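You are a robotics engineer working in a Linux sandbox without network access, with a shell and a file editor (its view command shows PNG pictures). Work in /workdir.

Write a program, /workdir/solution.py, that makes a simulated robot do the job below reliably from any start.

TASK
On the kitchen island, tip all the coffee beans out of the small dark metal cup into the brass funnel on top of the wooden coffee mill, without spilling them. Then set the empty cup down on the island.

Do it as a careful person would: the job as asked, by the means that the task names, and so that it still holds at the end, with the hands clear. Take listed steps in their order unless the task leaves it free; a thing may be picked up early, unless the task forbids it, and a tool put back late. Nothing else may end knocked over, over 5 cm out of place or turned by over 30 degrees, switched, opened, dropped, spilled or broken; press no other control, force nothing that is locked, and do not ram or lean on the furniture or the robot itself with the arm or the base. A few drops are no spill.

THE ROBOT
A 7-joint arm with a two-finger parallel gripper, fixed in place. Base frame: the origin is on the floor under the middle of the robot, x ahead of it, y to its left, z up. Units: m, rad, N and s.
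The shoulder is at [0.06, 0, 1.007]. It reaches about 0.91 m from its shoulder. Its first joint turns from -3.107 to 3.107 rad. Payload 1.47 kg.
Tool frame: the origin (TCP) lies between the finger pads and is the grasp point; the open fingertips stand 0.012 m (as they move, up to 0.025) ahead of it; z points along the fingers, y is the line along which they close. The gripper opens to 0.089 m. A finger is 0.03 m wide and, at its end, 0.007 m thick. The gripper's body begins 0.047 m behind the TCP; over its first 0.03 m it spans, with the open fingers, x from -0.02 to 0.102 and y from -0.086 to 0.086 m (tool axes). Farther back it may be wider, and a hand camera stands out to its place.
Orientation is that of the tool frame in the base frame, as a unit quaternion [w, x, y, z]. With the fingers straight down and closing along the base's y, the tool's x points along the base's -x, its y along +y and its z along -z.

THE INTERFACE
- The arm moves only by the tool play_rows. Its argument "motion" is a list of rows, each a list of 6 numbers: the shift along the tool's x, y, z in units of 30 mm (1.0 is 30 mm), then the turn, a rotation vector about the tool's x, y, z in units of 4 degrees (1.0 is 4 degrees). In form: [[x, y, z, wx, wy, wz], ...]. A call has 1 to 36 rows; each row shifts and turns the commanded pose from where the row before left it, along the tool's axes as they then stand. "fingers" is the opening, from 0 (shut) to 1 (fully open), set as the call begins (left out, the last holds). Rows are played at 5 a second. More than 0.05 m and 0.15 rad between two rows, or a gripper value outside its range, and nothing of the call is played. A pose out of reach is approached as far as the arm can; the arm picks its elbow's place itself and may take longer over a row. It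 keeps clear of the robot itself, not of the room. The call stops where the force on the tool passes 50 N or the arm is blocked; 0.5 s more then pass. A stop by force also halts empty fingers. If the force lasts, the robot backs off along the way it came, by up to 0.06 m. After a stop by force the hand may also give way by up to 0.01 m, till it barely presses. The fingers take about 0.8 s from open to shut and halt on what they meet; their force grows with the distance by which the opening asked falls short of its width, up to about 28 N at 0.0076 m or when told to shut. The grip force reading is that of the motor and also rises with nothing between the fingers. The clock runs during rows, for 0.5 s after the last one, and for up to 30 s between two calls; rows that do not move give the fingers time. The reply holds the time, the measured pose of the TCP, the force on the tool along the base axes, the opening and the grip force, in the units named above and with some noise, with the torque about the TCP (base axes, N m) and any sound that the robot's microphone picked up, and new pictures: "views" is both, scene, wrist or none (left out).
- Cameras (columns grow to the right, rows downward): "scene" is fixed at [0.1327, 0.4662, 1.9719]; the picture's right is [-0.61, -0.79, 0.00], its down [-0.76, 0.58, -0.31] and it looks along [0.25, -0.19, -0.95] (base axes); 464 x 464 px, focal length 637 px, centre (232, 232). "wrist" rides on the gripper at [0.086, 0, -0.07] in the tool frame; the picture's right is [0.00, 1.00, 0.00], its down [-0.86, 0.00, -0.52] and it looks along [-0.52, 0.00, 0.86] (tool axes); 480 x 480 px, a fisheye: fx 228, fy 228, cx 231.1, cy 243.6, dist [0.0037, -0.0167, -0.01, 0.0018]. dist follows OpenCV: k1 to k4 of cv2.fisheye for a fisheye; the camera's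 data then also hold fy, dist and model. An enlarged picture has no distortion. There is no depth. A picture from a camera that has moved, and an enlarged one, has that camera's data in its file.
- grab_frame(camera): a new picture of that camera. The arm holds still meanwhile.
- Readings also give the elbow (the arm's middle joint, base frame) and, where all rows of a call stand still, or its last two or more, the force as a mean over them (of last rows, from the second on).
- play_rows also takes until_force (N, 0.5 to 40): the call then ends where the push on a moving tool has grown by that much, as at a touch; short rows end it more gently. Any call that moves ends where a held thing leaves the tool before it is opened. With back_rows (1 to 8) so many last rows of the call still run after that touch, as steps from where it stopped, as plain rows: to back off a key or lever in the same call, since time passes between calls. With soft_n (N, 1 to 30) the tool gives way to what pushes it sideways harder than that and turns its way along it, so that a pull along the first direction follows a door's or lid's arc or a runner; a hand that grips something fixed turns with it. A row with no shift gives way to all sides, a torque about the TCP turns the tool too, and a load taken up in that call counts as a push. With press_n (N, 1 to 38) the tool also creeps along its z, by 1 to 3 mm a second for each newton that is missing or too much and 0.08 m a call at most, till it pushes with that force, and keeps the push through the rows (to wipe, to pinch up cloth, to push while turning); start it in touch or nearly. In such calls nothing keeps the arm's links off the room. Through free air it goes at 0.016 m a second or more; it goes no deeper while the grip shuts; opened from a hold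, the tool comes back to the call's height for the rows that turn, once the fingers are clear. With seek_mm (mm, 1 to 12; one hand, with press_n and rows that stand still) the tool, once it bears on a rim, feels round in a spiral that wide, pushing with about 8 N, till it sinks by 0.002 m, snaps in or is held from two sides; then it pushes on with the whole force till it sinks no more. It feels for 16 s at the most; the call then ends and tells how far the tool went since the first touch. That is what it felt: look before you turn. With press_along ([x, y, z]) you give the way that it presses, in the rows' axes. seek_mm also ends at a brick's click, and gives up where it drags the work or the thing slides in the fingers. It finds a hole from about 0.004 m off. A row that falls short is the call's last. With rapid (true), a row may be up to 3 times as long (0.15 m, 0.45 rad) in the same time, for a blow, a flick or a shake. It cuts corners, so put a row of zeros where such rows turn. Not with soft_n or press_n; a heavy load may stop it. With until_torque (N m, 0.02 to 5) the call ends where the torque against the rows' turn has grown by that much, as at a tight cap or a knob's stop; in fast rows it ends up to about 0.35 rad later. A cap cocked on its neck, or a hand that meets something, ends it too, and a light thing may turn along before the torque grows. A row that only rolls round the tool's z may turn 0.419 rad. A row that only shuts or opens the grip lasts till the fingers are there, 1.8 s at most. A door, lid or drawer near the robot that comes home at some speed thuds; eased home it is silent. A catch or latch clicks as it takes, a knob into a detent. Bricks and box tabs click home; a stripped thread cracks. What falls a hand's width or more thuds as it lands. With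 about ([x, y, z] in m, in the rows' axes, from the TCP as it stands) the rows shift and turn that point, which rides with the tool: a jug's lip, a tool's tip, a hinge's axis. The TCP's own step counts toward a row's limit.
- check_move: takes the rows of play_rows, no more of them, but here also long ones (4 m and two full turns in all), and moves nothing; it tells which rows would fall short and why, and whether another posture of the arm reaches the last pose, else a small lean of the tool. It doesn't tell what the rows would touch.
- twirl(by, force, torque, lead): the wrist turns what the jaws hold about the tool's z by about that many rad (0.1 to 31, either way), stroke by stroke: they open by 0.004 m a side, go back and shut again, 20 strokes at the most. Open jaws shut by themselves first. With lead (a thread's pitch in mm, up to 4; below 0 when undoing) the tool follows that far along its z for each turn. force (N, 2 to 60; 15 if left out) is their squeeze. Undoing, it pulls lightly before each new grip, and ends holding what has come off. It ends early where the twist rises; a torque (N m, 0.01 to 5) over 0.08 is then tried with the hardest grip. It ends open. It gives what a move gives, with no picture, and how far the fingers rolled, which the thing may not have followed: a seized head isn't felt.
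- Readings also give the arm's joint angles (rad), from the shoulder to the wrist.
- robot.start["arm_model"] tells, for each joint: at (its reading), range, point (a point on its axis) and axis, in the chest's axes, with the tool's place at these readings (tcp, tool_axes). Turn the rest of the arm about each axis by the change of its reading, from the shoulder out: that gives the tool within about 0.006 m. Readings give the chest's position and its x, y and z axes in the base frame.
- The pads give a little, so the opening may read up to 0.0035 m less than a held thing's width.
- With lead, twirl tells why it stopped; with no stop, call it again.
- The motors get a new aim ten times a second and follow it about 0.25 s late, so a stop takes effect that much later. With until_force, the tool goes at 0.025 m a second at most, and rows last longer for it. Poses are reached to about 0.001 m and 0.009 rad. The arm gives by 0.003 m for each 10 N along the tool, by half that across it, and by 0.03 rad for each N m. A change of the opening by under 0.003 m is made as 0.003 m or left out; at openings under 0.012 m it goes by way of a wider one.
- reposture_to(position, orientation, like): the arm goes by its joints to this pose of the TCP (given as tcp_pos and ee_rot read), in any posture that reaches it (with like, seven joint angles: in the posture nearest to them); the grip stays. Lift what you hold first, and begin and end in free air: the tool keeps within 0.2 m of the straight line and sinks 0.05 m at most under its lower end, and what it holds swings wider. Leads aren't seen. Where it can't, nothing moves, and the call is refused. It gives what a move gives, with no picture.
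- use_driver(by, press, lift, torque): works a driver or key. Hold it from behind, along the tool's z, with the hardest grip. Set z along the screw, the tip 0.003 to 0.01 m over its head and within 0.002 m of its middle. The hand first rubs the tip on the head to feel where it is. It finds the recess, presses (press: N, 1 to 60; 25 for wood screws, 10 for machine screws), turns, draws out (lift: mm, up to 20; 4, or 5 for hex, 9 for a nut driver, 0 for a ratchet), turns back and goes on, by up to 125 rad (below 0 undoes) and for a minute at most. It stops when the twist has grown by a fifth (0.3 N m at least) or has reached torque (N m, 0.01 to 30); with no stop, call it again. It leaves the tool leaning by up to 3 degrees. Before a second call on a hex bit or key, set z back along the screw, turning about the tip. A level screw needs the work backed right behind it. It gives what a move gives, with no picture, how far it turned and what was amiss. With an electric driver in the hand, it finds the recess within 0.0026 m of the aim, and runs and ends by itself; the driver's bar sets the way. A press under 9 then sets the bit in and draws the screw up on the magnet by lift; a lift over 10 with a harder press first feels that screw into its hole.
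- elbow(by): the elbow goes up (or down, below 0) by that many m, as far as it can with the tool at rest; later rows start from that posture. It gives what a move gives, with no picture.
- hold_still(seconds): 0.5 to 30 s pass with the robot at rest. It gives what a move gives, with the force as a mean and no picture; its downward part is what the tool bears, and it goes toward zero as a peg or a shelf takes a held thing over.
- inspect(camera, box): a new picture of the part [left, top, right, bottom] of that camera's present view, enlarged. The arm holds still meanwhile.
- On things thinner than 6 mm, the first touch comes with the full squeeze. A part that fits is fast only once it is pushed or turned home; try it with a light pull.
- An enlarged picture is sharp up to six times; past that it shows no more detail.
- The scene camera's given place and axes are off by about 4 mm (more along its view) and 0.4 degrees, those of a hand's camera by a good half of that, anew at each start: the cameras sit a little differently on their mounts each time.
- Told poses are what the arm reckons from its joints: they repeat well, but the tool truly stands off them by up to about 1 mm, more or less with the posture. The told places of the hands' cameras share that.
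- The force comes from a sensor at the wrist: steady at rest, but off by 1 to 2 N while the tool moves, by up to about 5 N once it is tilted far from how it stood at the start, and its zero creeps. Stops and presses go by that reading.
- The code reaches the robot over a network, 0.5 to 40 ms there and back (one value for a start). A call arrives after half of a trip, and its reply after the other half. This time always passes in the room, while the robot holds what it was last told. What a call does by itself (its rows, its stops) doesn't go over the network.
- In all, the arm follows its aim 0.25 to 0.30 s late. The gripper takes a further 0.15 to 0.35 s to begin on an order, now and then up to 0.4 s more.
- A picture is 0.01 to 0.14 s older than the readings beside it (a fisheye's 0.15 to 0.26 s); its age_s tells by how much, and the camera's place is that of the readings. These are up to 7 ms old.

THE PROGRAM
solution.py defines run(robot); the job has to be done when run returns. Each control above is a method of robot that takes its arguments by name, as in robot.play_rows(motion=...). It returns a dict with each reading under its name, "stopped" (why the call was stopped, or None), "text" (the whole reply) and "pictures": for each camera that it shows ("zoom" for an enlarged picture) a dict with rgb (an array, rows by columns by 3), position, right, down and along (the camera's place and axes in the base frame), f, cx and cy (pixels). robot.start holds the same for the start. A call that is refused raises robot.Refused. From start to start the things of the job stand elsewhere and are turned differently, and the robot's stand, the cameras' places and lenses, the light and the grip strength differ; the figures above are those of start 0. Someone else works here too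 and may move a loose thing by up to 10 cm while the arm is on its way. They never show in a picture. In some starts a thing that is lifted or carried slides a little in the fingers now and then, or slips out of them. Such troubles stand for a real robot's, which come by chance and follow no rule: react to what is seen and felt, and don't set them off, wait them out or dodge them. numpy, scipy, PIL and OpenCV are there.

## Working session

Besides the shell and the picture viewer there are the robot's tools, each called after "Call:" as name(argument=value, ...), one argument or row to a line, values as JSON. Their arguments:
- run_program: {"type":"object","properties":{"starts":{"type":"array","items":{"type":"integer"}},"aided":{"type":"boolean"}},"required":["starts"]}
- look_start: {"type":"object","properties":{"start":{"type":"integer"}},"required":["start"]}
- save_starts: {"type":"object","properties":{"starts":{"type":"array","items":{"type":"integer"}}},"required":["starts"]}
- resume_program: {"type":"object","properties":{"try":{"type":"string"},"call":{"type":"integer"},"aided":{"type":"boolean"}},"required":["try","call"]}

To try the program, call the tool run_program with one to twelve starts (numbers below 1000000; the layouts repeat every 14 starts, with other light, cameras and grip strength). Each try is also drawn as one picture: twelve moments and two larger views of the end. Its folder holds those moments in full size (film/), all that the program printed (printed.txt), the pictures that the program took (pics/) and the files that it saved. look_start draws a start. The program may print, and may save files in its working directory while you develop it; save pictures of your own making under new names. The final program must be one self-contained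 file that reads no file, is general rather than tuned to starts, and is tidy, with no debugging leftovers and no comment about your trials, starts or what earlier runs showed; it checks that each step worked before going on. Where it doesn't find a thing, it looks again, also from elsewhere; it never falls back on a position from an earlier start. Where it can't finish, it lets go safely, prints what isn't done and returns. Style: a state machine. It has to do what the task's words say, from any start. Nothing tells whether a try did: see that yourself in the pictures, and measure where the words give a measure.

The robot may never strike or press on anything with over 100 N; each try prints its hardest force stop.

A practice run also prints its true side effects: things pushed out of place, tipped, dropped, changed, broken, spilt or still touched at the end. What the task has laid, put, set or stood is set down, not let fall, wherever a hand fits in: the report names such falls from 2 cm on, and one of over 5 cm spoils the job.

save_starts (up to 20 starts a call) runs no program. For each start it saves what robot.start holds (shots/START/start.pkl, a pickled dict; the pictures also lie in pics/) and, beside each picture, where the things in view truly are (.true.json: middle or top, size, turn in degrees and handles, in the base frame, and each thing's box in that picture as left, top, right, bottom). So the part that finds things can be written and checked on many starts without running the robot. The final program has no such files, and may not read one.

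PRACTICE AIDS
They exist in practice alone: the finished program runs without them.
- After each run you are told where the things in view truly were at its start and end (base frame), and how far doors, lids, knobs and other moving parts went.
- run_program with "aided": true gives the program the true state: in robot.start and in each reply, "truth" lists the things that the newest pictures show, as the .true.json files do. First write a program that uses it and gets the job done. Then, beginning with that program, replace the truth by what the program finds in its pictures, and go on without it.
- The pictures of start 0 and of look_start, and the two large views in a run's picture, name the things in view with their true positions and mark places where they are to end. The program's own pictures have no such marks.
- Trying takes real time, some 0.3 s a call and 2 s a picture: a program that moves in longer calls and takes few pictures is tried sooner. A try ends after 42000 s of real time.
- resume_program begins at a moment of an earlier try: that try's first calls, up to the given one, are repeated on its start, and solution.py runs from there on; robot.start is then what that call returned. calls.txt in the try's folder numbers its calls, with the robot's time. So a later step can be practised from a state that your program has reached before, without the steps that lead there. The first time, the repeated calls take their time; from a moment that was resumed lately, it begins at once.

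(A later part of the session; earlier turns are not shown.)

```bash
cd /workdir && cat dev/build.sh && wc -l dev/src/*.py && cat dev/src/a_head.py dev/src/b_see.py
```

```text
cd /workdir; cat dev/src/*.py > solution.py; [ "$1" = debug ] && cat dev/debug.py >> solution.py; python3 -m py_compile solution.py && wc -l solution.py; rm -rf __pycache__
  200 dev/src/a_head.py
  256 dev/src/b_see.py
  150 dev/src/c_room.py
  241 dev/src/d_plan.py
  118 dev/src/e_arm.py
  299 dev/src/f_job.py
 1264 total
"""Tip the coffee beans from the metal cup into the mill's funnel and set the cup down.

The hand camera surveys the island. The cup, the funnel and any glass jar are found by
their rims; everything else enters a height map made by stereo. A slanted grasp, a pour
that rolls the hand over and a free place for the cup are planned against that map with
a model of the arm. Each step is checked by sight or feel before the next one begins.

Units are m, rad, N and s. A pose is a pair (position, rotation matrix) in the base frame.
"""
import copy
import itertools
from typing import NamedTuple

import cv2
import numpy as np
from scipy import ndimage
from scipy.spatial.transform import Rotation

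UP = np.array([0.0, 0.0, 1.0])
DEG = np.pi / 180

# Sizes of things. Heights count from the island's top.
ISLAND_Z = 0.90
CUP_RADIUS, CUP_MOUTH, CUP_FOOT_RADIUS, CUP_HEIGHT = 0.028, 0.0272, 0.024, 0.060
FUNNEL_RADIUS, FUNNEL_HEIGHT = 0.0455, 0.196
JAR_RADIUS, JAR_HEIGHT, JAR_FILL = 0.036, 0.110, 0.027
CRANK_REACH, CRANK_HEIGHT = (0.090, 0.126), 0.168
FULL_OPENING = 0.089
FINGERTIP = np.array([0.015, 0.0535, 0.010])          # its outer corner when open, tool frame

# How the job is done.
GRIP_HEIGHTS, CUP_GRIP_WIDTH = (0.040, 0.051, 0.062), 0.055
CARRY_HEIGHT = FUNNEL_HEIGHT + 0.035                  # of the cup's foot
POUR_TILT = 125 * DEG
SURVEY_SPREAD = 24 * DEG

# Shapes are upright prisms: x, y, half length, half width, rounding, bottom, top.
CUP_SHAPE = [(0, 0, 0, 0, CUP_RADIUS, 0, CUP_HEIGHT)]
JAR_SHAPE = [(0, 0, 0, 0, JAR_RADIUS + 0.002, 0, JAR_HEIGHT + 0.002)]
MILL_SHAPE = [                                        # x along the crank
    (0, 0, 0.071, 0.071, 0, 0, 0.012),                # foot
    (0, 0, 0.061, 0.061, 0, 0, 0.073),                # wooden case
    (0, 0, 0.025, 0.025, 0.015, 0.073, 0.142),        # iron housing
    (0, 0, 0, 0, FUNNEL_RADIUS, 0.142, FUNNEL_HEIGHT),
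    (0, -0.078, 0.012, 0.019, 0, 0.020, 0.044),       # drawer knob
    (0.042, 0, 0.042, 0.009, 0, 0.100, 0.118),        # crank shaft
    (0.075, 0, 0.009, 0.009, 0, 0.100, 0.176),        # crank arm
    (0.108, 0, 0.029, 0.012, 0, 0.156, 0.180),        # crank handle
]


# ---------------------------------------------------------------------------- geometry

def unit(v):
    return v / np.linalg.norm(v, axis=-1, keepdims=True)


def heading(angle):
    """Level unit vector(s) at that angle from the base's x."""
    return np.stack([np.cos(angle), np.sin(angle), np.zeros_like(angle)], -1)


def turn(vector):
    return Rotation.from_rotvec(vector).as_matrix()


def turn_between(rot_a, rot_b):
    """Rotation vector, in the axes of rot_a, that leads to rot_b."""
    return Rotation.from_matrix(rot_a.T @ rot_b).as_rotvec()


def hand_rotation(azimuth, pitch, roll=0.0):
    """Fingers along the azimuth, pitched below level; the camera is on top at no roll."""
    z = np.cos(pitch) * heading(azimuth) - np.sin(pitch) * UP
    x = np.sin(pitch) * heading(azimuth) + np.cos(pitch) * UP
    return np.column_stack([x, np.cross(z, x), z]) @ turn(roll * UP)


def steps(first, last, step):
    """Even steps from first to last, none longer than the step."""
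    return np.linspace(first, last, int(np.ceil(abs(last - first) / step - 1e-6)) + 1)


def subdivide(poses, step, angle):
    """The poses after the first, with more put in so that no step or turn is larger."""
    out = []
    for (p0, r0), (p1, r1) in zip(poses, poses[1:]):
        vector = turn_between(r0, r1)
        count = int(np.ceil(max(np.linalg.norm(p1 - p0) / step,
                                np.linalg.norm(vector) / angle, 1e-6)))
        shares = np.arange(1, count + 1)[:, None] / count
        out += zip(p0 + shares * (p1 - p0), r0 @ turn(shares * vector))
    return out


def hand_spheres(opening):
    """The hand as rows of (x, y, z, radius) in the tool frame."""
    half = opening / 2
    tip = 0.025 - 0.013 * (opening / FULL_OPENING) ** 2.7
    rows = []

    def bar(a, b, radius, count):
        rows.extend([*point, radius] for point in np.linspace(a, b, count))

    for side in (-1, 1):
        hub = (0, side * (half + 0.009), tip - 0.049)
        knuckle = (0, side * (0.049 + 0.65 * half), 1.35 * tip - 0.087)
        for x in (-0.012, -0.004, 0.004, 0.012):
            y = side * (half + 0.0035)
            bar((x, y, tip - 0.003), (x, y, tip - 0.04), 0.0035, 7)
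        for x in (-0.006, 0.006):
            y = side * (half + 0.007)
            bar((x, y, tip - 0.015), (x, y, tip - 0.04), 0.0065, 4)
        bar(hub, knuckle, 0.011, 4)
        bar(knuckle, (0, side * 0.045, -0.086), 0.009, 3)
        bar(hub, (0, side * 0.025, -0.058), 0.008, 3)
        bar((-0.042, side * 0.01, -0.094), (-0.042, side * 0.01, -0.113), 0.016, 2)
        bar((0.003, side * 0.022, -0.09), (0, side * 0.012, -0.14), 0.037, 3)
    for x in (-0.008, 0.016):
        bar((x, -0.04, -0.061), (x, 0.04, -0.061), 0.014, 6)
    bar((0, 0, -0.17), (0, 0, -0.27), 0.046, 4)
    bar((0.082, 0, -0.098), (0.045, 0, -0.122), 0.009, 4)
    rows.append([0.092, 0, -0.085, 0.021])
    return np.array(rows)


class HeldCup:
    """Where the cup sits in the tool frame: the middle of its rim and its axis."""

    def __init__(self, rim, axis):
        self.rim, self.axis = rim, axis
        self.axes = np.column_stack([np.cross([0, 1, 0], axis), [0, 1, 0], axis])
        self.pitch = np.arctan2(-axis[2], axis[0])    # of the hand, with the cup upright
        hand = hand_spheres(CUP_GRIP_WIDTH)           # which reaches below a cup that slid far up
        self.length = max(CUP_HEIGHT, ((rim - hand[:, :3]) @ axis + hand[:, 3]).max())

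    @classmethod
    def gripped(cls, pitch, height):
        axis = np.array([np.cos(pitch), 0, -np.sin(pitch)])
        return cls((CUP_HEIGHT - height) * axis, axis)

    def fit_to_pour(self):
        """Whether the fingers reach far enough down the cup, and slant enough."""
        return self.rim @ self.axis > 0.003 and self.pitch < 65 * DEG

    def spheres(self):
        around = heading(np.arange(12) * 30 * DEG) @ self.axes.T
        rows = []
        for share in (0.08, 0.36, 0.64, 0.92):
            radius = CUP_RADIUS + share * (CUP_FOOT_RADIUS - CUP_RADIUS) - 0.005
            points = self.rim - share * CUP_HEIGHT * self.axis + radius * around
            rows.append(np.column_stack([points, np.full(len(points), 0.006)]))
        return np.vstack(rows)

    def upright(self, foot, azimuth):
        """Pose of the hand with the cup upright and as low as it can be over the point foot."""
        rot = hand_rotation(azimuth, self.pitch)
        return foot + self.length * UP - rot @ self.rim, rot


class Thing:
    """A thing of known shape that stands on the island."""

    def __init__(self, shape, foot, yaw=0.0):
        self.shape, self.foot, self.yaw = shape, foot, yaw
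        self.axes = turn(yaw * UP)

    def distance(self, points):
        x, y, z = np.moveaxis((points - self.foot) @ self.axes, -1, 0)
        nearest = np.inf
        for x0, y0, length, width, rounding, bottom, top in self.shape:
            level = box_distance(np.abs(x - x0) - length, np.abs(y - y0) - width) - rounding
            nearest = np.minimum(nearest, box_distance(level, np.maximum(bottom - z, z - top)))
        return nearest

    def outlines(self, margin):
        """For each prism, points on its upper and lower edge, the margin farther out."""
        around = heading((np.arange(16) + 0.5) * np.pi / 8)
        for x0, y0, length, width, rounding, bottom, top in self.shape:
            ring = [x0, y0, 0] + np.sign(around) * [length, width, 0] + (rounding + margin) * around
            yield self.foot + np.vstack([ring + bottom * UP, ring + (top + margin) * UP]) @ self.axes.T


def box_distance(a, b):
    """Signed distance from a box, given how far a point is outside each pair of its sides."""
    return np.hypot(a.clip(0), b.clip(0)) + np.minimum(np.maximum(a, b), 0)


def placed(spheres, pose):
    """Spheres of the tool frame in the base frame, for a pose or a batch of poses."""
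    position, rot = pose
    middles = position[..., None, :] + spheres[:, :3] @ rot.swapaxes(-1, -2)
    return np.concatenate([middles, np.broadcast_to(spheres[:, 3:], middles[..., :1].shape)], -1)


def reading_pose(reading):
    w, x, y, z = reading["ee_rot"]
    return np.array(reading["tcp_pos"]), Rotation.from_quat([x, y, z, w]).as_matrix()


# ---------------------------------------------------------------------------- seeing

class View:
    """A picture with its camera, and a mask of the pixels that nothing of ours hides."""

    def __init__(self, picture, hidden_by=(), camera_error=0.0):
        self.data = picture
        self.rgb = np.asarray(picture["rgb"], np.float32)
        self.position = np.asarray(picture["position"], float) + camera_error
        self.axes = np.column_stack([picture[k] for k in ("right", "down", "along")])
        self.fisheye = picture.get("model") == "fisheye"
        self.mask = np.ones(self.rgb.shape[:2], np.uint8)
        if self.fisheye:
            size = len(self.mask)
            self.mask[:] = 0
            cv2.circle(self.mask, (size // 2, size // 2), int(0.475 * size), 1, -1)
        for *middle, radius in hidden_by:
            self._hide(np.array(middle), radius + 0.005)

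    def _hide(self, middle, radius):
        distance = np.linalg.norm(middle - self.position)
        ray = (middle - self.position) / distance
        if distance < 1.3 * radius or ray @ self.axes[:, 2] < 0.1:
            return
        across = np.linalg.svd(ray[None])[2][1:]
        around = heading(np.arange(16) * np.pi / 8)[:, :2] @ across
        outline = middle + around * distance * np.tan(np.arcsin(radius / distance))
        self.fill(self.mask, outline, 0)

    def fill(self, image, outline, value):
        """Paint the convex hull of the points, as this camera sees it, into an image."""
        pixels = self.project(outline).clip(-2000, 2000).round().astype(np.int32)
        cv2.fillConvexPoly(image, cv2.convexHull(pixels), value)

    def without(self, things, margin):
        """The same view with these things masked, too."""
        view = copy.copy(self)
        view.mask = self.mask.copy()
        for thing in things:
            for outline in thing.outlines(margin):
                view.fill(view.mask, outline, 0)
        return view

    def seen_from(self, pose):
        """The same view in the frame of that pose."""
        view = copy.copy(self)
        view.position, view.axes = (self.position - pose[0]) @ pose[1], pose[1].T @ self.axes
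        return view

    def project(self, points):
        x, y, z = np.moveaxis((points - self.position) @ self.axes, -1, 0)
        if self.fisheye:
            off_axis = np.hypot(x, y) + 1e-12
            angle = np.minimum(np.arctan2(off_axis, z), 1.45)
            scale = angle * np.polyval([*self.data["dist"][::-1], 1], angle ** 2) / off_axis
        else:
            scale = 1 / np.maximum(z, 1e-6)
        f = self.data["f"]
        return np.stack([self.data["cx"] + f * x * scale,
                         self.data["cy"] + self.data.get("fy", f) * y * scale], -1)

    def sample(self, points):
        """Colours at a 2-D array of points, and which of the points are in sight."""
        pixels = self.project(points).astype(np.float32)
        return (cv2.remap(self.rgb, pixels, None, cv2.INTER_CUBIC).clip(0, 255),
                cv2.remap(self.mask, pixels, None, cv2.INTER_NEAREST).astype(np.float32))


def grid(middle, reach, cell, axes=np.eye(3)):
    """Square of points round the middle, in the plane of the first two axes."""
    ticks = cell * np.arange(-round(reach / cell), round(reach / cell) + 1)
    return middle + ticks[None, :, None] * axes[:, 0] + ticks[:, None, None] * axes[:, 1]


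def disc_mean(image, radius):
    """Mean over a disc of that many pixels round each pixel."""
    ticks = np.arange(-int(radius), int(radius) + 1)
    kernel = (np.hypot(ticks[:, None], ticks) <= radius).astype(np.float32)
    return cv2.filter2D(image.astype(np.float32), -1, kernel / kernel.sum())


def shares(rgb):
    """Green and blue as shares of red."""
    red = rgb[..., 0] + 4
    return (rgb[..., 1] + 2) / red, (rgb[..., 2] + 1) / red


def looks_dark(rgb):
    return rgb.max(-1) < 75


def looks_brass(rgb):
    green, blue = shares(rgb)
    return (green > 0.25) & (green < 0.8) & (blue < 0.36 * green + 0.06) & (rgb[..., 0] > 20)


def looks_grain(rgb):
    green, blue = shares(rgb)
    return (np.abs(green - 0.88) < 0.13) & (np.abs(blue / green - 0.76) < 0.11) & (rgb[..., 0] > 60)


def looks_handle(rgb):
    green, blue = shares(rgb)
    return (green > 0.38) & (green < 0.72) & (blue > green - 0.27) & (rgb[..., 0] > 45)


class Rim:
    """A kind of round vessel: its rim, and the look of what is seen inside that."""

    def __init__(self, radius, height, inside, least, brighter_outside=False, depth=0.0,
                 worth=lambda share: share):
        self.radius, self.height, self.inside, self.least = radius, height, inside, least
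        self.brighter_outside, self.depth = brighter_outside, depth
        self.worth = worth    # what it counts that such a share of the inside has the look

    def evidence(self, view, points, cell):
        """Maps over the points: edge along the rim, rim in sight, inside look, inside in sight."""
        rgb, seen = view.sample(points)
        smooth = cv2.GaussianBlur(np.log(rgb + 20), (0, 0), 0.8)
        if self.brighter_outside:
            smooth = smooth.mean(2)[..., None]
        slope_y, slope_x = np.gradient(smooth, axis=(0, 1))
        edge, sight = np.zeros_like(seen), np.zeros_like(seen)
        spokes = heading(np.arange(36) * 10 * DEG).astype(np.float32)
        for c, s, _ in spokes:
            outward, sideways = c * slope_x + s * slope_y, c * slope_y - s * slope_x
            if not self.brighter_outside:
                outward = np.abs(outward)
            strength = np.tanh((outward - np.abs(sideways)).max(2).clip(0) / 0.15) * seen
            shift = np.array([[1, 0, c * self.radius / cell], [0, 1, s * self.radius / cell]])
            moved = cv2.warpAffine(cv2.merge([strength, seen]), shift, seen.shape,
                                   flags=cv2.INTER_LINEAR | cv2.WARP_INVERSE_MAP)
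            edge += moved[..., 0] / len(spokes)
            sight += moved[..., 1] / len(spokes)
        if self.depth:
            rgb, seen = view.sample(points - self.depth * UP)
        inner = 0.8 * self.radius / cell
        return np.array([edge, sight, disc_mean(self.inside(rgb) * seen, inner),
                         disc_mean(seen, inner)])

    def search(self, views, middle, reach, cell, axes=np.eye(3)):
        """Best middle for the rim within reach of the given one, in its plane, and its score."""
        points = grid(middle, reach + self.radius + 3 * cell, cell, axes)
        edge, sight, look, inner = sum(self.evidence(view, points, cell) for view in views)
        floor = 0.35 * len(views)
        score = edge / np.maximum(sight, floor) * self.worth(look / np.maximum(inner, floor))
        score[np.linalg.norm(points - middle, axis=-1) > reach] = 0
        best = np.unravel_index(score.argmax(), score.shape)
        return points[best], float(score[best])

    def in_sight(self, view, foot):
        """Whether a view looks down on most of the rim of a vessel that stands on foot."""
        middle = foot + self.height * UP
        rim = middle + self.radius * heading(np.arange(24) * 15 * DEG)
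        return unit(view.position - middle)[2] > 0.45 and view.sample(rim[None])[1].mean() > 0.8

    def find(self, views, near, reach):
        """Foot of such a vessel standing on the island within reach of near, or None."""
        middle = np.array([near[0], near[1], ISLAND_Z + self.height])
        distance = min(np.linalg.norm(view.position - middle) for view in views)
        middle, _ = self.search(views, middle, reach, np.clip(distance / 170, 0.0015, 0.003))
        middle, score = self.search(views, middle, 0.005, np.clip(distance / 200, 0.001, 0.002))
        return middle - self.height * UP if score > self.least else None


CUP = Rim(CUP_RADIUS - 0.0018, CUP_HEIGHT, looks_dark, 0.62, brighter_outside=True)
FUNNEL = Rim(FUNNEL_RADIUS - 0.001, FUNNEL_HEIGHT, looks_brass, 0.47,
             worth=lambda share: np.minimum(share / 0.5, 1))
RIM_ALONE = Rim(CUP.radius, CUP_HEIGHT, lambda rgb: 1, 0.45, brighter_outside=True)
JAR = Rim(JAR_RADIUS - 0.001, JAR_HEIGHT, looks_grain, 0.19, depth=JAR_HEIGHT - JAR_FILL,
          worth=lambda share: share ** 3)


def find_mill(views, near, reach):
    """The mill, by its funnel and the handle of its crank, or None."""
    foot = FUNNEL.find(views, near, reach)
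    if foot is None:
        return None
    yaws = np.arange(0, 360, 2) * DEG
    along = heading(yaws)[:, None]
    points = foot + CRANK_HEIGHT * UP + np.linspace(*CRANK_REACH, 8)[:, None] * along
    score = sight = 0
    for view in views:
        rgb, seen = view.sample(points)
        across = 0.016 * unit(np.cross(points - view.position, along))
        sides = np.array([view.sample(points + across)[0], view.sample(points - across)[0]])
        contrast = np.abs(np.log((sides + 20) / (rgb + 20))).max(-1).min(0)
        score = score + (looks_handle(rgb) * np.tanh(contrast / 0.3) * seen).mean(1)
        sight = sight + seen.mean(1)
    score = ndimage.gaussian_filter1d(score / np.maximum(sight, 0.35 * len(views)), 1.5, mode="wrap")
    return Thing(MILL_SHAPE, foot, yaws[score.argmax()]) if score.max() > 0.38 else None


def find_camera_error(views):
    """How far the hand's camera is off its told place, by where the open fingertips appear.

    The views are in the tool frame. Their median keeps the fingers and blurs all else.
    """
    size = 20
    corner = np.kron([[-2, 1], [1, 0]], np.ones((size, size), np.float32))
    tips, seen = FINGERTIP * [[1, -1, 1], [1, 1, 1]], []
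    for tip in tips:
        points = grid(tip, 0.02, 0.00025, np.column_stack([[0, np.sign(tip[1]), 0], UP]))
        grey = np.median([view.sample(points)[0].max(2) for view in views], 0).clip(40, 110)
        fit = cv2.filter2D(grey, -1, corner)[size:-size, size:-size]
        seen.append(points[size:-size, size:-size][np.unravel_index(fit.argmax(), fit.shape)])
    told, scale = views[0].position, 2 * FINGERTIP[1] / (seen[1][1] - seen[0][1])
    error = tips.mean(0) - scale * (np.mean(seen, 0) - told) - told
    plausible = np.linalg.norm(error) < 0.016 and abs(seen[1][2] - seen[0][2]) < 0.003
    return error if plausible else np.zeros(3)


def find_held_cup(view, cup):
    """A cup that was gripped thus as it sits now, or None. The view is in the tool frame."""
    grey = cv2.GaussianBlur(np.log(view.rgb.mean(2) + 40), (0, 0), 0.8)
    around = heading(np.arange(60) * 6 * DEG)

    def scores(changes, width):
        """How well the rim's inner edge shows after each slide (in the cup's axes) and tilt."""
        rims = cup.rim + changes[:, :3] @ cup.axes.T
        spokes = around @ (turn(changes[:, 3:] * [0, 1, 0]) @ cup.axes).swapaxes(1, 2)
        inner, outer = (view.project(rims[:, None] + radius * spokes).astype(np.float32)
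                        for radius in (CUP_MOUTH - width, CUP_MOUTH + width))
        rise = cv2.remap(grey, outer, None, cv2.INTER_LINEAR) - cv2.remap(
            grey, inner, None, cv2.INTER_LINEAR)
        seen = cv2.remap(view.mask, outer, None, cv2.INTER_NEAREST)
        edge = (np.tanh(rise.clip(0) / 0.3) * seen).sum(1) / np.maximum(seen.sum(1), 40)
        return edge - 0.02 * ((changes / [0.015, 0.002, 0.03, 8 * DEG]) ** 2).sum(1)

    changes = np.array(list(itertools.product(
        steps(-0.016, 0.016, 0.001), steps(-0.002, 0.002, 0.001), steps(-0.034, 0.04, 0.002),
        steps(-12 * DEG, 24 * DEG, 6 * DEG))))
    rated = np.concatenate([scores(part, 0.0009) for part in np.array_split(changes, 10)])
    nudges = np.array(list(itertools.product(np.linspace(-1, 1, 7), repeat=4)))
    for scale in (1, 0.6, 0.4, 0.25, 0.15):
        changes = changes[rated.argmax()] + scale * nudges * [0.0015, 0.001, 0.003, 6 * DEG]
        rated = scores(changes, 0.0004)
    *slide, tilt = changes[rated.argmax()]
    if rated.max() < 0.3:
        return None
    return HeldCup((cup.rim + cup.axes @ slide) * [1, 0, 1], turn([0, tilt, 0]) @ cup.axis)


def bean_area(view, cup):
    """Area of what is bean-dark on the bottom of a held cup. The view is in the tool frame."""
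    cell = 0.0005
    bottom = cup.rim - (CUP_HEIGHT - 0.005) * cup.axis
    points = grid(bottom, 0.035, cell, cup.axes)
    grey = cv2.GaussianBlur(view.sample(points)[0].mean(2), (0, 0), 2)
    share = (cup.rim - view.position) @ cup.axis / ((bottom - view.position) @ cup.axis)
    in_mouth = view.position + share * (points - view.position)
    grey = grey[(np.linalg.norm(points - bottom, axis=-1) < CUP_MOUTH)
                & (np.linalg.norm(in_mouth - cup.rim, axis=-1) < CUP_MOUTH - 0.001)]
    return (grey < max(0.14 * np.median(grey), 6)).sum() * cell ** 2 if len(grey) else np.inf
```

```bash
cd /workdir && cat dev/src/c_room.py dev/src/d_plan.py
```

```text
# ---------------------------------------------------------------------------- the room

class FlatView:
    """A view laid out on the island's plane, where a change of height is a mere scaling."""

    CELL, REACH, WORST = 0.003, 0.6, 0.25

    def __init__(self, view, middle):
        points = grid(middle, self.REACH, self.CELL)
        self.corner, self.camera = points[0, 0, :2], view.position
        rgb, seen = view.sample(points)
        red, green, blue = np.moveaxis(np.log(rgb + 12), -1, 0)
        grey = (red + green + blue) / 3
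        self.features = cv2.merge([0.6 * (red - blue), 1.2 * green - 0.6 * (red + blue), grey / 4,
                                   2.5 * (grey - cv2.GaussianBlur(grey, (0, 0), 3))])
        self.seen = seen > 0
        self.features[~self.seen] = 1e3
        self.heights = None

    def mapping(self, z):
        """Scale and offset that lead from (x, y) at that height to this picture's pixels."""
        gain = (self.camera[2] - ISLAND_Z) / (self.camera[2] - z)
        return gain / self.CELL, (self.camera[:2] * (1 - gain) - self.corner) / self.CELL

    def match(self, others):
        """Set the height of what each pixel shows, by sweeping a level plane through the room."""
        gains = np.r_[np.arange(0.34, 0.97, 0.03), np.arange(0.97, 1.6, 0.015),
                      1.6 * 1.025 ** np.arange(30)]
        levels = self.camera[2] - (self.camera[2] - ISLAND_Z) / gains
        costs = np.empty((*self.seen.shape, len(levels)), np.float32)
        for index, z in enumerate(levels):
            scale, offset = self.mapping(z)
            misfits = []
            for other in others:
                other_scale, other_offset = other.mapping(z)
                ratio = other_scale / scale
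                warped = rescale(other.features, ratio, other_offset - ratio * offset,
                                 len(self.seen), cv2.INTER_LINEAR, 1e3)
                misfit = cv2.transform(cv2.absdiff(warped, self.features), np.ones((1, 4)))
                misfit = np.where(self.seen, np.minimum(misfit, self.WORST), self.WORST)
                misfits.append(cv2.blur(misfit, (3, 3)))
            costs[..., index] = np.sort(misfits, 0)[:(len(others) + 1) // 2].mean(0)
        best = smoothed(costs).argmin(2)
        cost = cv2.blur(np.take_along_axis(costs, best[..., None], 2)[..., 0], (5, 5))
        self.heights = np.where(self.seen & (cost < 0.7 * self.WORST), levels[best], np.nan)


def rescale(image, scale, offset, size, method, outside):
    """Square picture whose pixel p is the image's pixel scale * p + offset."""
    matrix = np.array([[scale, 0, offset[0]], [0, scale, offset[1]]])
    return cv2.warpAffine(image, matrix, (size, size), flags=method | cv2.WARP_INVERSE_MAP,
                          borderValue=(outside,) * 4)


def smoothed(costs, slope=0.03, jump=0.5):
    """Semi-global matching: the costs gathered along rows and columns, both ways."""
    total = np.zeros_like(costs)
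    for source, target in ((costs, total), (costs.swapaxes(0, 1), total.swapaxes(0, 1))):
        for way in (1, -1):
            running = source[::way][0].copy()
            for line, line_total in zip(source[::way], target[::way]):
                running -= running.min(1, keepdims=True)
                best = np.minimum(running, jump)
                np.minimum(best[:, 1:], running[:, :-1] + slope, out=best[:, 1:])
                np.minimum(best[:, :-1], running[:, 1:] + slope, out=best[:, :-1])
                running = best + line
                line_total += running
    return total


def stereo(views, middle):
    """The views laid flat, each matched against its five nearest neighbours."""
    flats = [FlatView(view, middle) for view in views]
    for flat in flats:
        flat.match(sorted(flats, key=lambda f: np.linalg.norm(f.camera - flat.camera))[1:6])
    return flats


class HeightMap:
    """What stands on the island round a middle, by the votes of matched views."""

    CELL, REACH = 0.005, 0.45
    SEEN_TOP, TALL, TOP = 0.33, 0.22, 0.55    # a tall thing not seen to end may reach the top

    def __init__(self, flats, middle):
        self.points = grid(middle, self.REACH, self.CELL)
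        levels = np.arange(0, self.SEEN_TOP, self.CELL)
        through, on, behind = np.zeros((3, len(levels), *self.points.shape[:2]), np.uint8)
        level_with_island = 0
        for flat, (index, level) in itertools.product(flats, enumerate(levels)):
            scale, offset = flat.mapping(ISLAND_Z + level)
            above = ISLAND_Z + level - rescale(
                flat.heights, scale * self.CELL, scale * self.points[0, 0, :2] + offset,
                len(self.points), cv2.INTER_NEAREST, np.nan)
            through[index] += above > 0.002
            on[index] += (above <= 0.002) & (above > -0.02)
            behind[index] += above <= -0.02
            if index == 0:
                level_with_island += np.abs(above) < 0.012
        solid = (on + behind >= 3) & ((through < 2) | (through <= on))
        solid = ndimage.binary_opening(solid, np.ones((1, 3, 3)))
        self.heights = (solid * levels[:, None, None]).max(0)
        ends = ((through >= 3) & (levels[:, None, None] > self.heights + 0.01)).any(0)
        self.heights[(self.heights > self.TALL) & ~ends] = self.TOP
        self.heights[self.heights < 0.012] = 0
        self.bare = (level_with_island >= 3) & (self.heights == 0)
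        levels = np.arange(0, self.TOP + 0.1, self.CELL)
        empty = (levels[:, None, None] > self.heights) | (self.heights == 0)
        self.field = self.CELL * (ndimage.distance_transform_edt(empty) - 0.5).astype(np.float32)

    def distance(self, points):
        cells = np.moveaxis((points - self.points[0, 0]) / self.CELL, -1, 0)[::-1]
        return ndimage.map_coordinates(self.field, cells, order=1, cval=1.0)

    def bare_places(self, radius):
        """Points of the island with nothing but bare top within the radius."""
        return self.points[::4, ::4][disc_mean(self.bare, radius / self.CELL)[::4, ::4] > 0.97]


class Room:
    """All that the arm has to keep clear of."""

    def __init__(self, height_map, things):
        self.height_map, self.things = height_map, things

    def shift(self, by):
        """Move it all, to make up for an error of the survey that a closer look has shown."""
        self.height_map.points = self.height_map.points + by
        for thing in self.things:
            thing.foot = thing.foot + by

    def clearance(self, spheres):
        """Gap of each sphere. The island's height is known so well that it needs less of one."""
        points = spheres[..., :3]
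        gap = np.minimum(self.height_map.distance(points), points[..., 2] - ISLAND_Z + 0.012)
        for thing in self.things:
            near = np.linalg.norm(points - thing.foot - 0.1 * UP, axis=-1) < 0.25
            gap[near] = np.minimum(gap[near], thing.distance(points[near]))
        return gap - spheres[..., 3]


def map_room(views, mill, cup_foot, cup_held):
    """The room round the mill and the cup. Stereo does not see glass, so a jar is sought, too."""
    middle = (mill.foot + cup_foot) / 2
    known = [mill] if cup_held else [mill, Thing(CUP_SHAPE, cup_foot)]
    height_map = HeightMap(stereo([view.without(known, 0.008) for view in views], middle), middle)
    jar_foot = JAR.find([view.without([mill], 0.003) for view in views], cup_foot, 0.3)
    return Room(height_map, [mill] + ([] if jar_foot is None else [Thing(JAR_SHAPE, jar_foot)]))


# ---------------------------------------------------------------------------- planning

class Kinematics:
    """Model of the arm. Joint angles come in batches, one set to a row."""

    # Spheres of the bent forearm: how far back from the wrist, how far aside, radius.
    FOREARM = [(0, 0, 0.062), (0, 0.052, 0.048), (0.06, 0.065, 0.036), (0.11, 0.04, 0.04),
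               (0.165, 0, 0.055), (0.22, 0, 0.055), (0.275, 0, 0.06), (0.33, 0, 0.065)]

    def __init__(self, start):
        model = start["arm_model"]
        axes, origin = np.array(start["chest axes"]), np.array(start["chest position"])
        self.at, self.range = np.array(model["at"]), np.array(model["range"])
        self.points = np.array(model["point"]) @ axes + origin
        self.axes = unit(np.array(model["axis"]) @ axes)
        self.cross = np.cross(np.eye(3), self.axes[:, None])
        self.tcp = np.array(model["tcp"]) @ axes + origin
        self.tool = Rotation.from_matrix((np.array(model["tool_axes"]) @ axes).T).as_matrix()
        self.shoulder = self.points[0]

    def bearing(self, point):
        """Azimuth of a point as seen from the shoulder."""
        return np.arctan2(point[1] - self.shoulder[1], point[0] - self.shoulder[0])

    def forward(self, joints):
        """The tool's position and rotation, and a point and the axis of each joint."""
        change = (joints - self.at)[..., None, None]
        turns = np.eye(3) + np.sin(change) * self.cross + (1 - np.cos(change)) * (
            self.cross @ self.cross)
        rot, shift = np.eye(3), np.zeros((len(joints), 3))
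        points, axes = np.empty((2, len(joints), 7, 3))
        for i in range(7):
            points[:, i], axes[:, i] = rot @ self.points[i] + shift, rot @ self.axes[i]
            rot = rot @ turns[:, i]
            shift = points[:, i] - rot @ self.points[i]
        return rot @ self.tcp + shift, rot @ self.tool, points, axes

    def pose(self, joints):
        position, rot, _, _ = self.forward(np.array([joints], float))
        return position[0], rot[0]

    def step(self, joints, position, rot):
        """Joint angles that reach nearby poses with the least motion, and the error left."""
        for _ in range(3):
            tcp, tool, points, axes = self.forward(joints)
            error = np.hstack([position - tcp,
                               Rotation.from_matrix(rot @ tool.swapaxes(1, 2)).as_rotvec()])
            columns = np.dstack([np.cross(axes, tcp[:, None] - points), axes])
            damped = columns.swapaxes(1, 2) @ columns + 1e-4 * np.eye(6)
            joints = joints + (columns @ np.linalg.solve(damped, error[..., None]))[..., 0]
        return joints, np.linalg.norm(error, axis=1)

    def link_spheres(self, joints):
        """Upper arm, elbow, forearm and wrist as (x, y, z, radius) in the base frame."""
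        _, _, points, axes = self.forward(joints)
        elbow, wrist = points[:, 3], points[:, 4]
        spheres = [(wrist - back * axes[:, 4] - aside * axes[:, 5], radius)
                   for back, aside, radius in self.FOREARM]
        spheres += [(elbow, 0.085), (elbow + 0.06 * axes[:, 4] - 0.075 * axes[:, 3], 0.055),
                    ((elbow + self.shoulder) / 2, 0.08)]
        middles, radii = zip(*spheres)
        return np.dstack([np.stack(middles, 1), np.tile(radii, (len(joints), 1))])

    def strain(self, joints):
        """How awkward each posture is; infinite near a joint's stop or with the arm stretched."""
        twist = ((joints[:, [2, 4, 6]] / [1.2, 1.8, 2.2]) ** 4).sum(1)
        stretch = ((0.85 - joints[:, 3]) / 0.2).clip(0) ** 2
        spare = np.minimum(joints - self.range[:, 0], self.range[:, 1] - joints).min(1)
        return np.where((spare > 0.15) & (joints[:, 3] > 0.5), twist + stretch, np.inf)


class Grasp(NamedTuple):
    """How the hand stands at a cup on the island, and its way down there and up again."""

    foot: np.ndarray
    cup: HeldCup
    azimuth: float
    opening: float
    swerve: np.ndarray = np.zeros(3)    # of the way's upper end

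    def pose(self, height=0.0):
        shift = height * UP + (height / CARRY_HEIGHT) ** 2 * self.swerve
        return self.cup.upright(self.foot + shift, self.azimuth)

    def path(self, first=CARRY_HEIGHT, last=0.0, step=0.015):
        return [self.pose(height) for height in steps(first, last, step)]


class Pour(NamedTuple):
    """How the hand rolls over while the cup's lip stays over the funnel."""

    foot: np.ndarray
    cup: HeldCup
    azimuth: float
    sideways: float    # angle round the rim from its far side to the lip, once beans run
    lift: float

    def pose(self, tilt):
        around = np.sign(self.sideways) * np.interp(
            tilt / DEG, [0, 85, 125], [80 * DEG, abs(self.sideways), 0.7 * abs(self.sideways)])
        outward = hand_rotation(0.0, self.cup.pitch).T @ heading(around)
        up = np.cos(tilt) * self.cup.axis - np.sin(tilt) * outward
        rot = hand_rotation(self.azimuth, np.arcsin(-up[2]), np.arctan2(-up[1], up[0]))
        flow = rot @ (np.cos(tilt) * outward + np.sin(tilt) * self.cup.axis)
        tilts = [0, 30, 60, 75, 90, 105, 125, 140]
        height = np.interp(tilt / DEG, tilts, [88, 75, 42, 29, 20, 16, 18, 26]) / 1000
        ahead = np.interp(tilt / DEG, tilts, [-18, -18, -18, -18, -16, -13, -6, 0]) / 1000
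        lip = self.foot + (FUNNEL_HEIGHT + height + self.lift) * UP + ahead * flow
        return lip - rot @ (self.cup.rim + CUP_RADIUS * outward), rot

    def path(self, first=0.0, last=POUR_TILT, step=7 * DEG):
        return [self.pose(tilt) for tilt in steps(first, last, step)]


class Planner:
    """Rates paths of the hand by their gap to the room and by the arm's posture on them."""

    LEAST_GAP = 0.003

    def __init__(self, kinematics, room, joints):
        self.kinematics, self.room, self.joints = kinematics, room, joints

    def trace(self, paths, spheres):
        """Gap and strain at each pose. The arm is taken to come straight to a path's start."""
        length = max(len(path) for path in paths)
        padded = [path + path[-1:] * (length - len(path)) for path in paths]
        positions = np.array([[pose[0] for pose in path] for path in padded])
        rots = np.array([[pose[1] for pose in path] for path in padded])
        joints = np.tile(self.joints, (len(paths), 1))
        position, rot = self.kinematics.pose(self.joints)
        vectors = turn_between(rot, rots[:, 0])
        for share in np.linspace(0.1, 1, 10):
            joints, _ = self.kinematics.step(
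                joints, position + share * (positions[:, 0] - position), rot @ turn(share * vectors))
        gaps, strains = np.empty((2, len(paths), length))
        for i in range(length):
            before = joints
            joints, error = self.kinematics.step(joints, positions[:, i], rots[:, i])
            hand = placed(spheres, (positions[:, i], rots[:, i]))
            links = self.kinematics.link_spheres(joints)
            gaps[:, i] = np.minimum(self.room.clearance(hand).min(1),
                                    self.room.clearance(links).min(1) - 0.01)
            hurry = (np.abs(joints - before).max(1) / 0.35) ** 4
            strains[:, i] = np.where(error < 0.003, self.kinematics.strain(joints) + hurry, np.inf)
        return gaps, strains

    def costs(self, paths, spheres, least_gap=LEAST_GAP, most_strain=np.inf):
        gaps, strains = self.trace(paths, spheres)
        danger = np.where(gaps > least_gap, np.exp(-gaps.clip(-0.05) / 0.008), np.inf)
        return 10 * danger.max(1) + 2 * danger.mean(1) + np.minimum(strains.max(1), most_strain)

    def grasps(self, foot, cup, spacing=5 * DEG):
        """Ways to stand at a cup on that spot, as (cost, grasp), the best first."""
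        bearing = self.kinematics.bearing(foot)
        rated = []
        for opening, extra in ((0.086, 0.0), (0.068, 1.0)):
            spheres = np.vstack([hand_spheres(opening), cup.spheres()[:12]])
            grasps = [Grasp(foot, cup, bearing + offset, opening)
                      for offset in steps(-75 * DEG, 75 * DEG, spacing)]
            grasps = [grasp._replace(swerve=swerve) for grasp in grasps
                      if self.room.clearance(placed(spheres, grasp.pose())).min() > self.LEAST_GAP
                      for swerve in (np.zeros(3), -0.1 * heading(bearing))]
            if grasps:
                costs = self.costs([grasp.path() for grasp in grasps], spheres)
                extras = [extra + 0.5 * (grasp.azimuth - bearing) ** 2
                          + 2 * np.linalg.norm(grasp.swerve) for grasp in grasps]
                rated += zip(costs + extras, grasps)
        return ranked(rated)

    def pick_ups(self, foot, mill_foot):
        """Ways to take the cup. Where it is hemmed in, one that only serves to move it will do."""
        rated = []
        for pitch, height in itertools.product(np.arange(35, 80, 7) * DEG, GRIP_HEIGHTS):
            cup = HeldCup.gripped(pitch, height)
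            grasps = self.grasps(foot, cup)[:3]
            if grasps:
                pours = self.pours(mill_foot, cup)
                extra = min(pours[0][0] if pours else np.inf, 8) + 80 * (height - GRIP_HEIGHTS[0])
                rated += [(cost + extra, grasp) for cost, grasp in grasps]
        return ranked(rated)

    def put_downs(self, cup, old_foot, blocked):
        """Ways to stand the cup on its old spot or on bare top near it, with room round it."""
        places = np.vstack([old_foot, self.room.height_map.bare_places(0.04)])
        above = np.column_stack([places + 0.1 * UP, np.zeros(len(places))])
        reach = np.linalg.norm(places - self.kinematics.shoulder, axis=1)
        extras = (40 * (0.112 - self.room.clearance(above)) + 20 * (reach - 0.62).clip(0)
                  + 10 * np.linalg.norm(places - old_foot, axis=1))
        extras[self.room.height_map.distance(places + 0.01 * UP) < CUP_RADIUS] = np.inf
        for foot in blocked:
            extras[np.linalg.norm(places - foot, axis=1) < 2 * CUP_RADIUS] = np.inf
        rated = []
        for _ in range(8):
            best = extras.argmin()
            if np.isfinite(extras[best]):
                rated += [(cost + extras[best], grasp)
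                          for cost, grasp in self.grasps(places[best], cup, 10 * DEG)[:2]]
            extras[np.linalg.norm(places - places[best], axis=1) < 0.035] = np.inf
        return ranked(rated)

    def pours(self, foot, cup):
        """Ways to pour into the funnel of a mill on that spot, as (cost, pour), the best first."""
        if not cup.fit_to_pour():
            return []
        choices = list(itertools.product(np.arange(-60, 61, 12) * DEG,
                                         np.array([-45, -32, 32, 45]) * DEG, (0.0, 0.006)))
        pours = [Pour(foot, cup, self.kinematics.bearing(foot) + offset, sideways, lift)
                 for offset, sideways, lift in choices]
        costs = self.costs([pour.path() for pour in pours], carrying(cup))
        extras = [0.5 * offset ** 2 + 200 * lift for offset, _, lift in choices]
        return ranked(zip(costs + extras, pours))

    def pour_ends(self, pour, tilt):
        """The rest of a pour at a few heights over the funnel, as (cost, pour), the best first."""
        pours = [pour._replace(lift=lift) for lift in (0.0, 0.006, 0.012)]
        costs = self.costs([pour.path(tilt) for pour in pours], carrying(pour.cup))
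        return ranked((cost + 200 * pour.lift, pour) for cost, pour in zip(costs, pours))

    def routes(self, start, goal, spheres):
        """Ways from one pose to another through one point between, as (cost, path).

        The arm may have to leave a tight spot or an awkward posture, so these only weigh heavily.
        """
        least_gap = min(self.trace([[start]], spheres)[0].min() - 0.002, self.LEAST_GAP)
        middle = (start[0] + goal[0]) / 2
        rot = start[1] @ turn(turn_between(start[1], goal[1]) / 2)
        shifts = np.array(list(itertools.product(*[np.linspace(-0.12, 0.12, 5)] * 2, (0, 0.05))))
        paths = [subdivide([start, (middle + shift, rot), goal], 0.02, 6 * DEG) for shift in shifts]
        costs = self.costs(paths, spheres, least_gap, most_strain=50)
        return ranked(zip(costs + 3 * np.linalg.norm(shifts, axis=1), paths))


def ranked(rated):
    return sorted((pair for pair in rated if np.isfinite(pair[0])), key=lambda pair: pair[0])


def carrying(cup):
    """Spheres of the hand with the cup in it."""
    return np.vstack([hand_spheres(CUP_GRIP_WIDTH), cup.spheres()])
```

```bash
cd /workdir && cat dev/src/e_arm.py dev/debug.py
```

```text
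# ---------------------------------------------------------------------------- moving

class Trouble(Exception):
    """A step did not go as planned."""


class Arm:
    """Moves the robot along poses and takes its pictures."""

    ROW_UNITS = np.array([0.03] * 3 + [4 * DEG] * 3)
    STILL = [[0.0] * 6]

    def __init__(self, robot):
        self.robot, self.reading = robot, robot.start
        self.kinematics = Kinematics(robot.start)
        self.camera_error = np.zeros(3)    # of the hand's camera, in the tool frame
        self.cup = None                    # the cup in the fingers

    @property
    def pose(self):
        return reading_pose(self.reading)

    @property
    def joints(self):
        return np.array(self.reading["joint angles"])

    @property
    def opening(self):
        return self.reading["grip_width"]

    def spheres(self):
        return carrying(self.cup) if self.cup else hand_spheres(self.opening)

    def grips_cup(self):
        return 2 * CUP_FOOT_RADIUS - 0.004 < self.opening < 2 * CUP_RADIUS + 0.005

    def rows(self, poses):
        poses = [self.pose] + poses
        return [(np.r_[(p1 - p0) @ r0, turn_between(r0, r1)] / self.ROW_UNITS).tolist()
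                for (p0, r0), (p1, r1) in zip(poses, poses[1:])]

    def can_follow(self, path):
        """Whether the robot itself holds the path to be in reach."""
        picks = np.unique(np.linspace(0, len(path) - 1, 30).round().astype(int))
        reply = self.robot.check_move(motion=self.rows([path[i] for i in picks]))
        return "every row is in reach" in reply["text"]

    def follow(self, path, step=0.025, angle=5 * DEG, touch=None):
        """Go along a path. With touch (N), stop at a push that great and tell if there was one."""
        poses = subdivide([self.pose] + path, step, angle)
        options = {"until_force": touch} if touch else {}
        for first in range(0, len(poses), 30):
            part = poses[first:first + 30]
            self.reading = self.robot.play_rows(motion=self.rows(part), **options)
            if self.cup and not self.grips_cup():
                self.cup = None
                raise Trouble("the cup slipped from the fingers")
            if self.reading["stopped"]:
                if touch:
                    return True
                raise Trouble(f"the arm was stopped: {self.reading['stopped']}")
            position, rot = self.pose
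            if (np.linalg.norm(position - part[-1][0]) > 0.008
                    or np.linalg.norm(turn_between(rot, part[-1][1])) > 4 * DEG):
                raise Trouble("the arm fell short of its aim")
        return False

    def set_fingers(self, opening):
        self.reading = self.robot.play_rows(motion=self.STILL * 3, fingers=opening / FULL_OPENING)

    def rest(self, seconds):
        self.reading = self.robot.hold_still(seconds=seconds)

    def glide(self, joints):
        """Go to a posture along the way that the joints would take by turning evenly."""
        way = np.linspace(self.joints, joints, 20)[1:]
        self.follow([self.kinematics.pose(posture) for posture in way], 0.04, 7 * DEG)

    def swing(self, joints):
        """Go to a posture by the joints, or glide there if the robot refuses."""
        position, rot = self.kinematics.pose(joints)
        x, y, z, w = Rotation.from_matrix(rot).as_quat().tolist()
        try:
            self.reading = self.robot.reposture_to(
                position=position.tolist(), orientation=[w, x, y, z], like=list(map(float, joints)))
        except self.robot.Refused:
            self.glide(joints)

    def snap(self, camera="wrist"):
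        self.reading = self.robot.play_rows(motion=self.STILL, views=camera)
        return self.reading

    def calibrate(self, readings):
        """Correct the place of the hand's camera by pictures taken with the fingers open."""
        self.camera_error = find_camera_error(
            [View(r["pictures"]["wrist"]).seen_from(reading_pose(r)) for r in readings])

    def wrist_view(self, reading, spheres):
        pose = reading_pose(reading)
        return View(reading["pictures"]["wrist"], placed(spheres, pose), pose[1] @ self.camera_error)

    def look(self):
        """A new view from the hand's camera, with the hand and what it holds masked out."""
        return self.wrist_view(self.snap(), self.spheres())

    def look_at_hand(self):
        """A new view from the hand's camera, in the tool frame. Only the palm can hide the cup."""
        hand = hand_spheres(self.opening)
        palm = hand[(hand[:, 2] < -0.055) & (np.abs(hand[:, 1]) < 0.041)]
        return self.wrist_view(self.snap(), palm).seen_from(self.pose)

    def look_at_scene(self):
        """A new view from the scene camera, with the arm masked out."""
        picture = self.snap("scene")["pictures"]["scene"]
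        links = self.kinematics.link_spheres(self.joints[None])[0]
        return View(picture, np.vstack([placed(self.spheres(), self.pose), links]))


# ---- debugging hooks (development build only)
import pickle, time
np.set_printoptions(precision=3, suppress=True, linewidth=170)
LOG = []
def _wrap(cls, name, after):
    f = getattr(cls, name)
    def g(self, *a, **k):
        r = f(self, *a, **k); after(self, r, *a, **k); return r
    g.__name__ = name
    setattr(cls, name, g)
_out = open('debug.txt', 'w')
def dbg(*a): print(*a, file=_out, flush=True)
def _state(name):
    f = getattr(Job, name)
    def g(self):
        dbg('==', name, 't', self.arm.reading['t'], 'q', self.arm.joints); return f(self)
    g.__name__ = name
    setattr(Job, name, g)
for _n in 'prepare survey approach grip lift aim pour check_empty set_down withdraw recover give_up'.split(): _state(_n)
def _truth(reading):
    return {t['name']: t for t in reading.get('truth', [])}
def _best(self, plan, rated):
    K = self.arm.kinematics; i = [p is plan for _, p in rated].index(True)
    sp = hand_spheres(plan.opening) if isinstance(plan, Grasp) else carrying(plan.cup)
    gap, st = self.planner().trace([plan.path()], sp)
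    dbg('   plan', type(plan).__name__, 'rank', i, 'cost %.2f foot' % rated[i][0], plan.foot, 'e %.0f rim %.3f az %+.0f' % (plan.cup.pitch / DEG, plan.cup.rim @ plan.cup.axis, (plan.azimuth - K.bearing(plan.foot)) / DEG), plan[3:], 'gap %.3f strain %.2f' % (gap.min(), st.max()))
_wrap(Job, 'go_to_best', _best)
_follow = Arm.follow
def _f(self, path, *a, **k):
    q = self.joints[None]
    for p, r in subdivide([self.pose] + path, 0.02, 0.08): q, _ = self.kinematics.step(q, p[None], r[None])
    try: return _follow(self, path, *a, **k)
    finally:
        d = np.abs(q[0] - self.joints).max(); r = self.reading
        if d > 0.1 or r['stopped']: dbg('   follow dq %.2f' % d, 'pred', q[0], 'got', self.joints, r['stopped'], r['force'], r['tcp_pos'])
Arm.follow = _f
_cf = Arm.can_follow
def _c(self, path):
    ok = _cf(self, path)
    if not ok:
        picks = np.unique(np.linspace(0, len(path) - 1, 30).round().astype(int))
        dbg('   refused', self.robot.check_move(motion=self.rows([path[i] for i in picks]))['text'][:260])
    return ok
Arm.can_follow = _c
_search = Rim.search
def _s(self, *a, **k):
    r = _search(self, *a, **k); self.last = r; return r
Rim.search = _s
def _find(self, r, views, near, reach):
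    name = {id(CUP): 'cup', id(FUNNEL): 'funnel', id(JAR): 'jar', id(RIM_ALONE): 'rim'}[id(self)]
    dbg('   find', name, len(views), 'fish' if views[0].fisheye else 'scene', None if r is None else r[:2].round(4).tolist(), 'score %.2f' % self.last[1])
_wrap(Rim, 'find', _find)
_fh = find_held_cup
def find_held_cup(view, cup):
    r = _fh(view, cup); dbg('   held', None if r is None else ((r.rim - cup.rim) @ cup.axes * 1000).round(1), 'depth', None if r is None else '%.4f pitch %.1f' % (r.rim @ r.axis, r.pitch / DEG)); return r
_ba = bean_area
def bean_area(view, cup):
    r = _ba(view, cup); dbg('   beans mm2 %.0f' % (r * 1e6)); return r
def _hand(self, view): LOG.append(('hand', self.reading, self.cup.rim, self.cup.axis, JOB.pours))
_wrap(Arm, 'calibrate', lambda self, *a: dbg('   camera error', self.camera_error * 1000))
_wrap(Arm, 'look_at_hand', _hand)
def run(robot):
    global JOB
    JOB = Job(robot)
    try: JOB.run()
    finally: pickle.dump(LOG, open('log.pkl', 'wb'))
```

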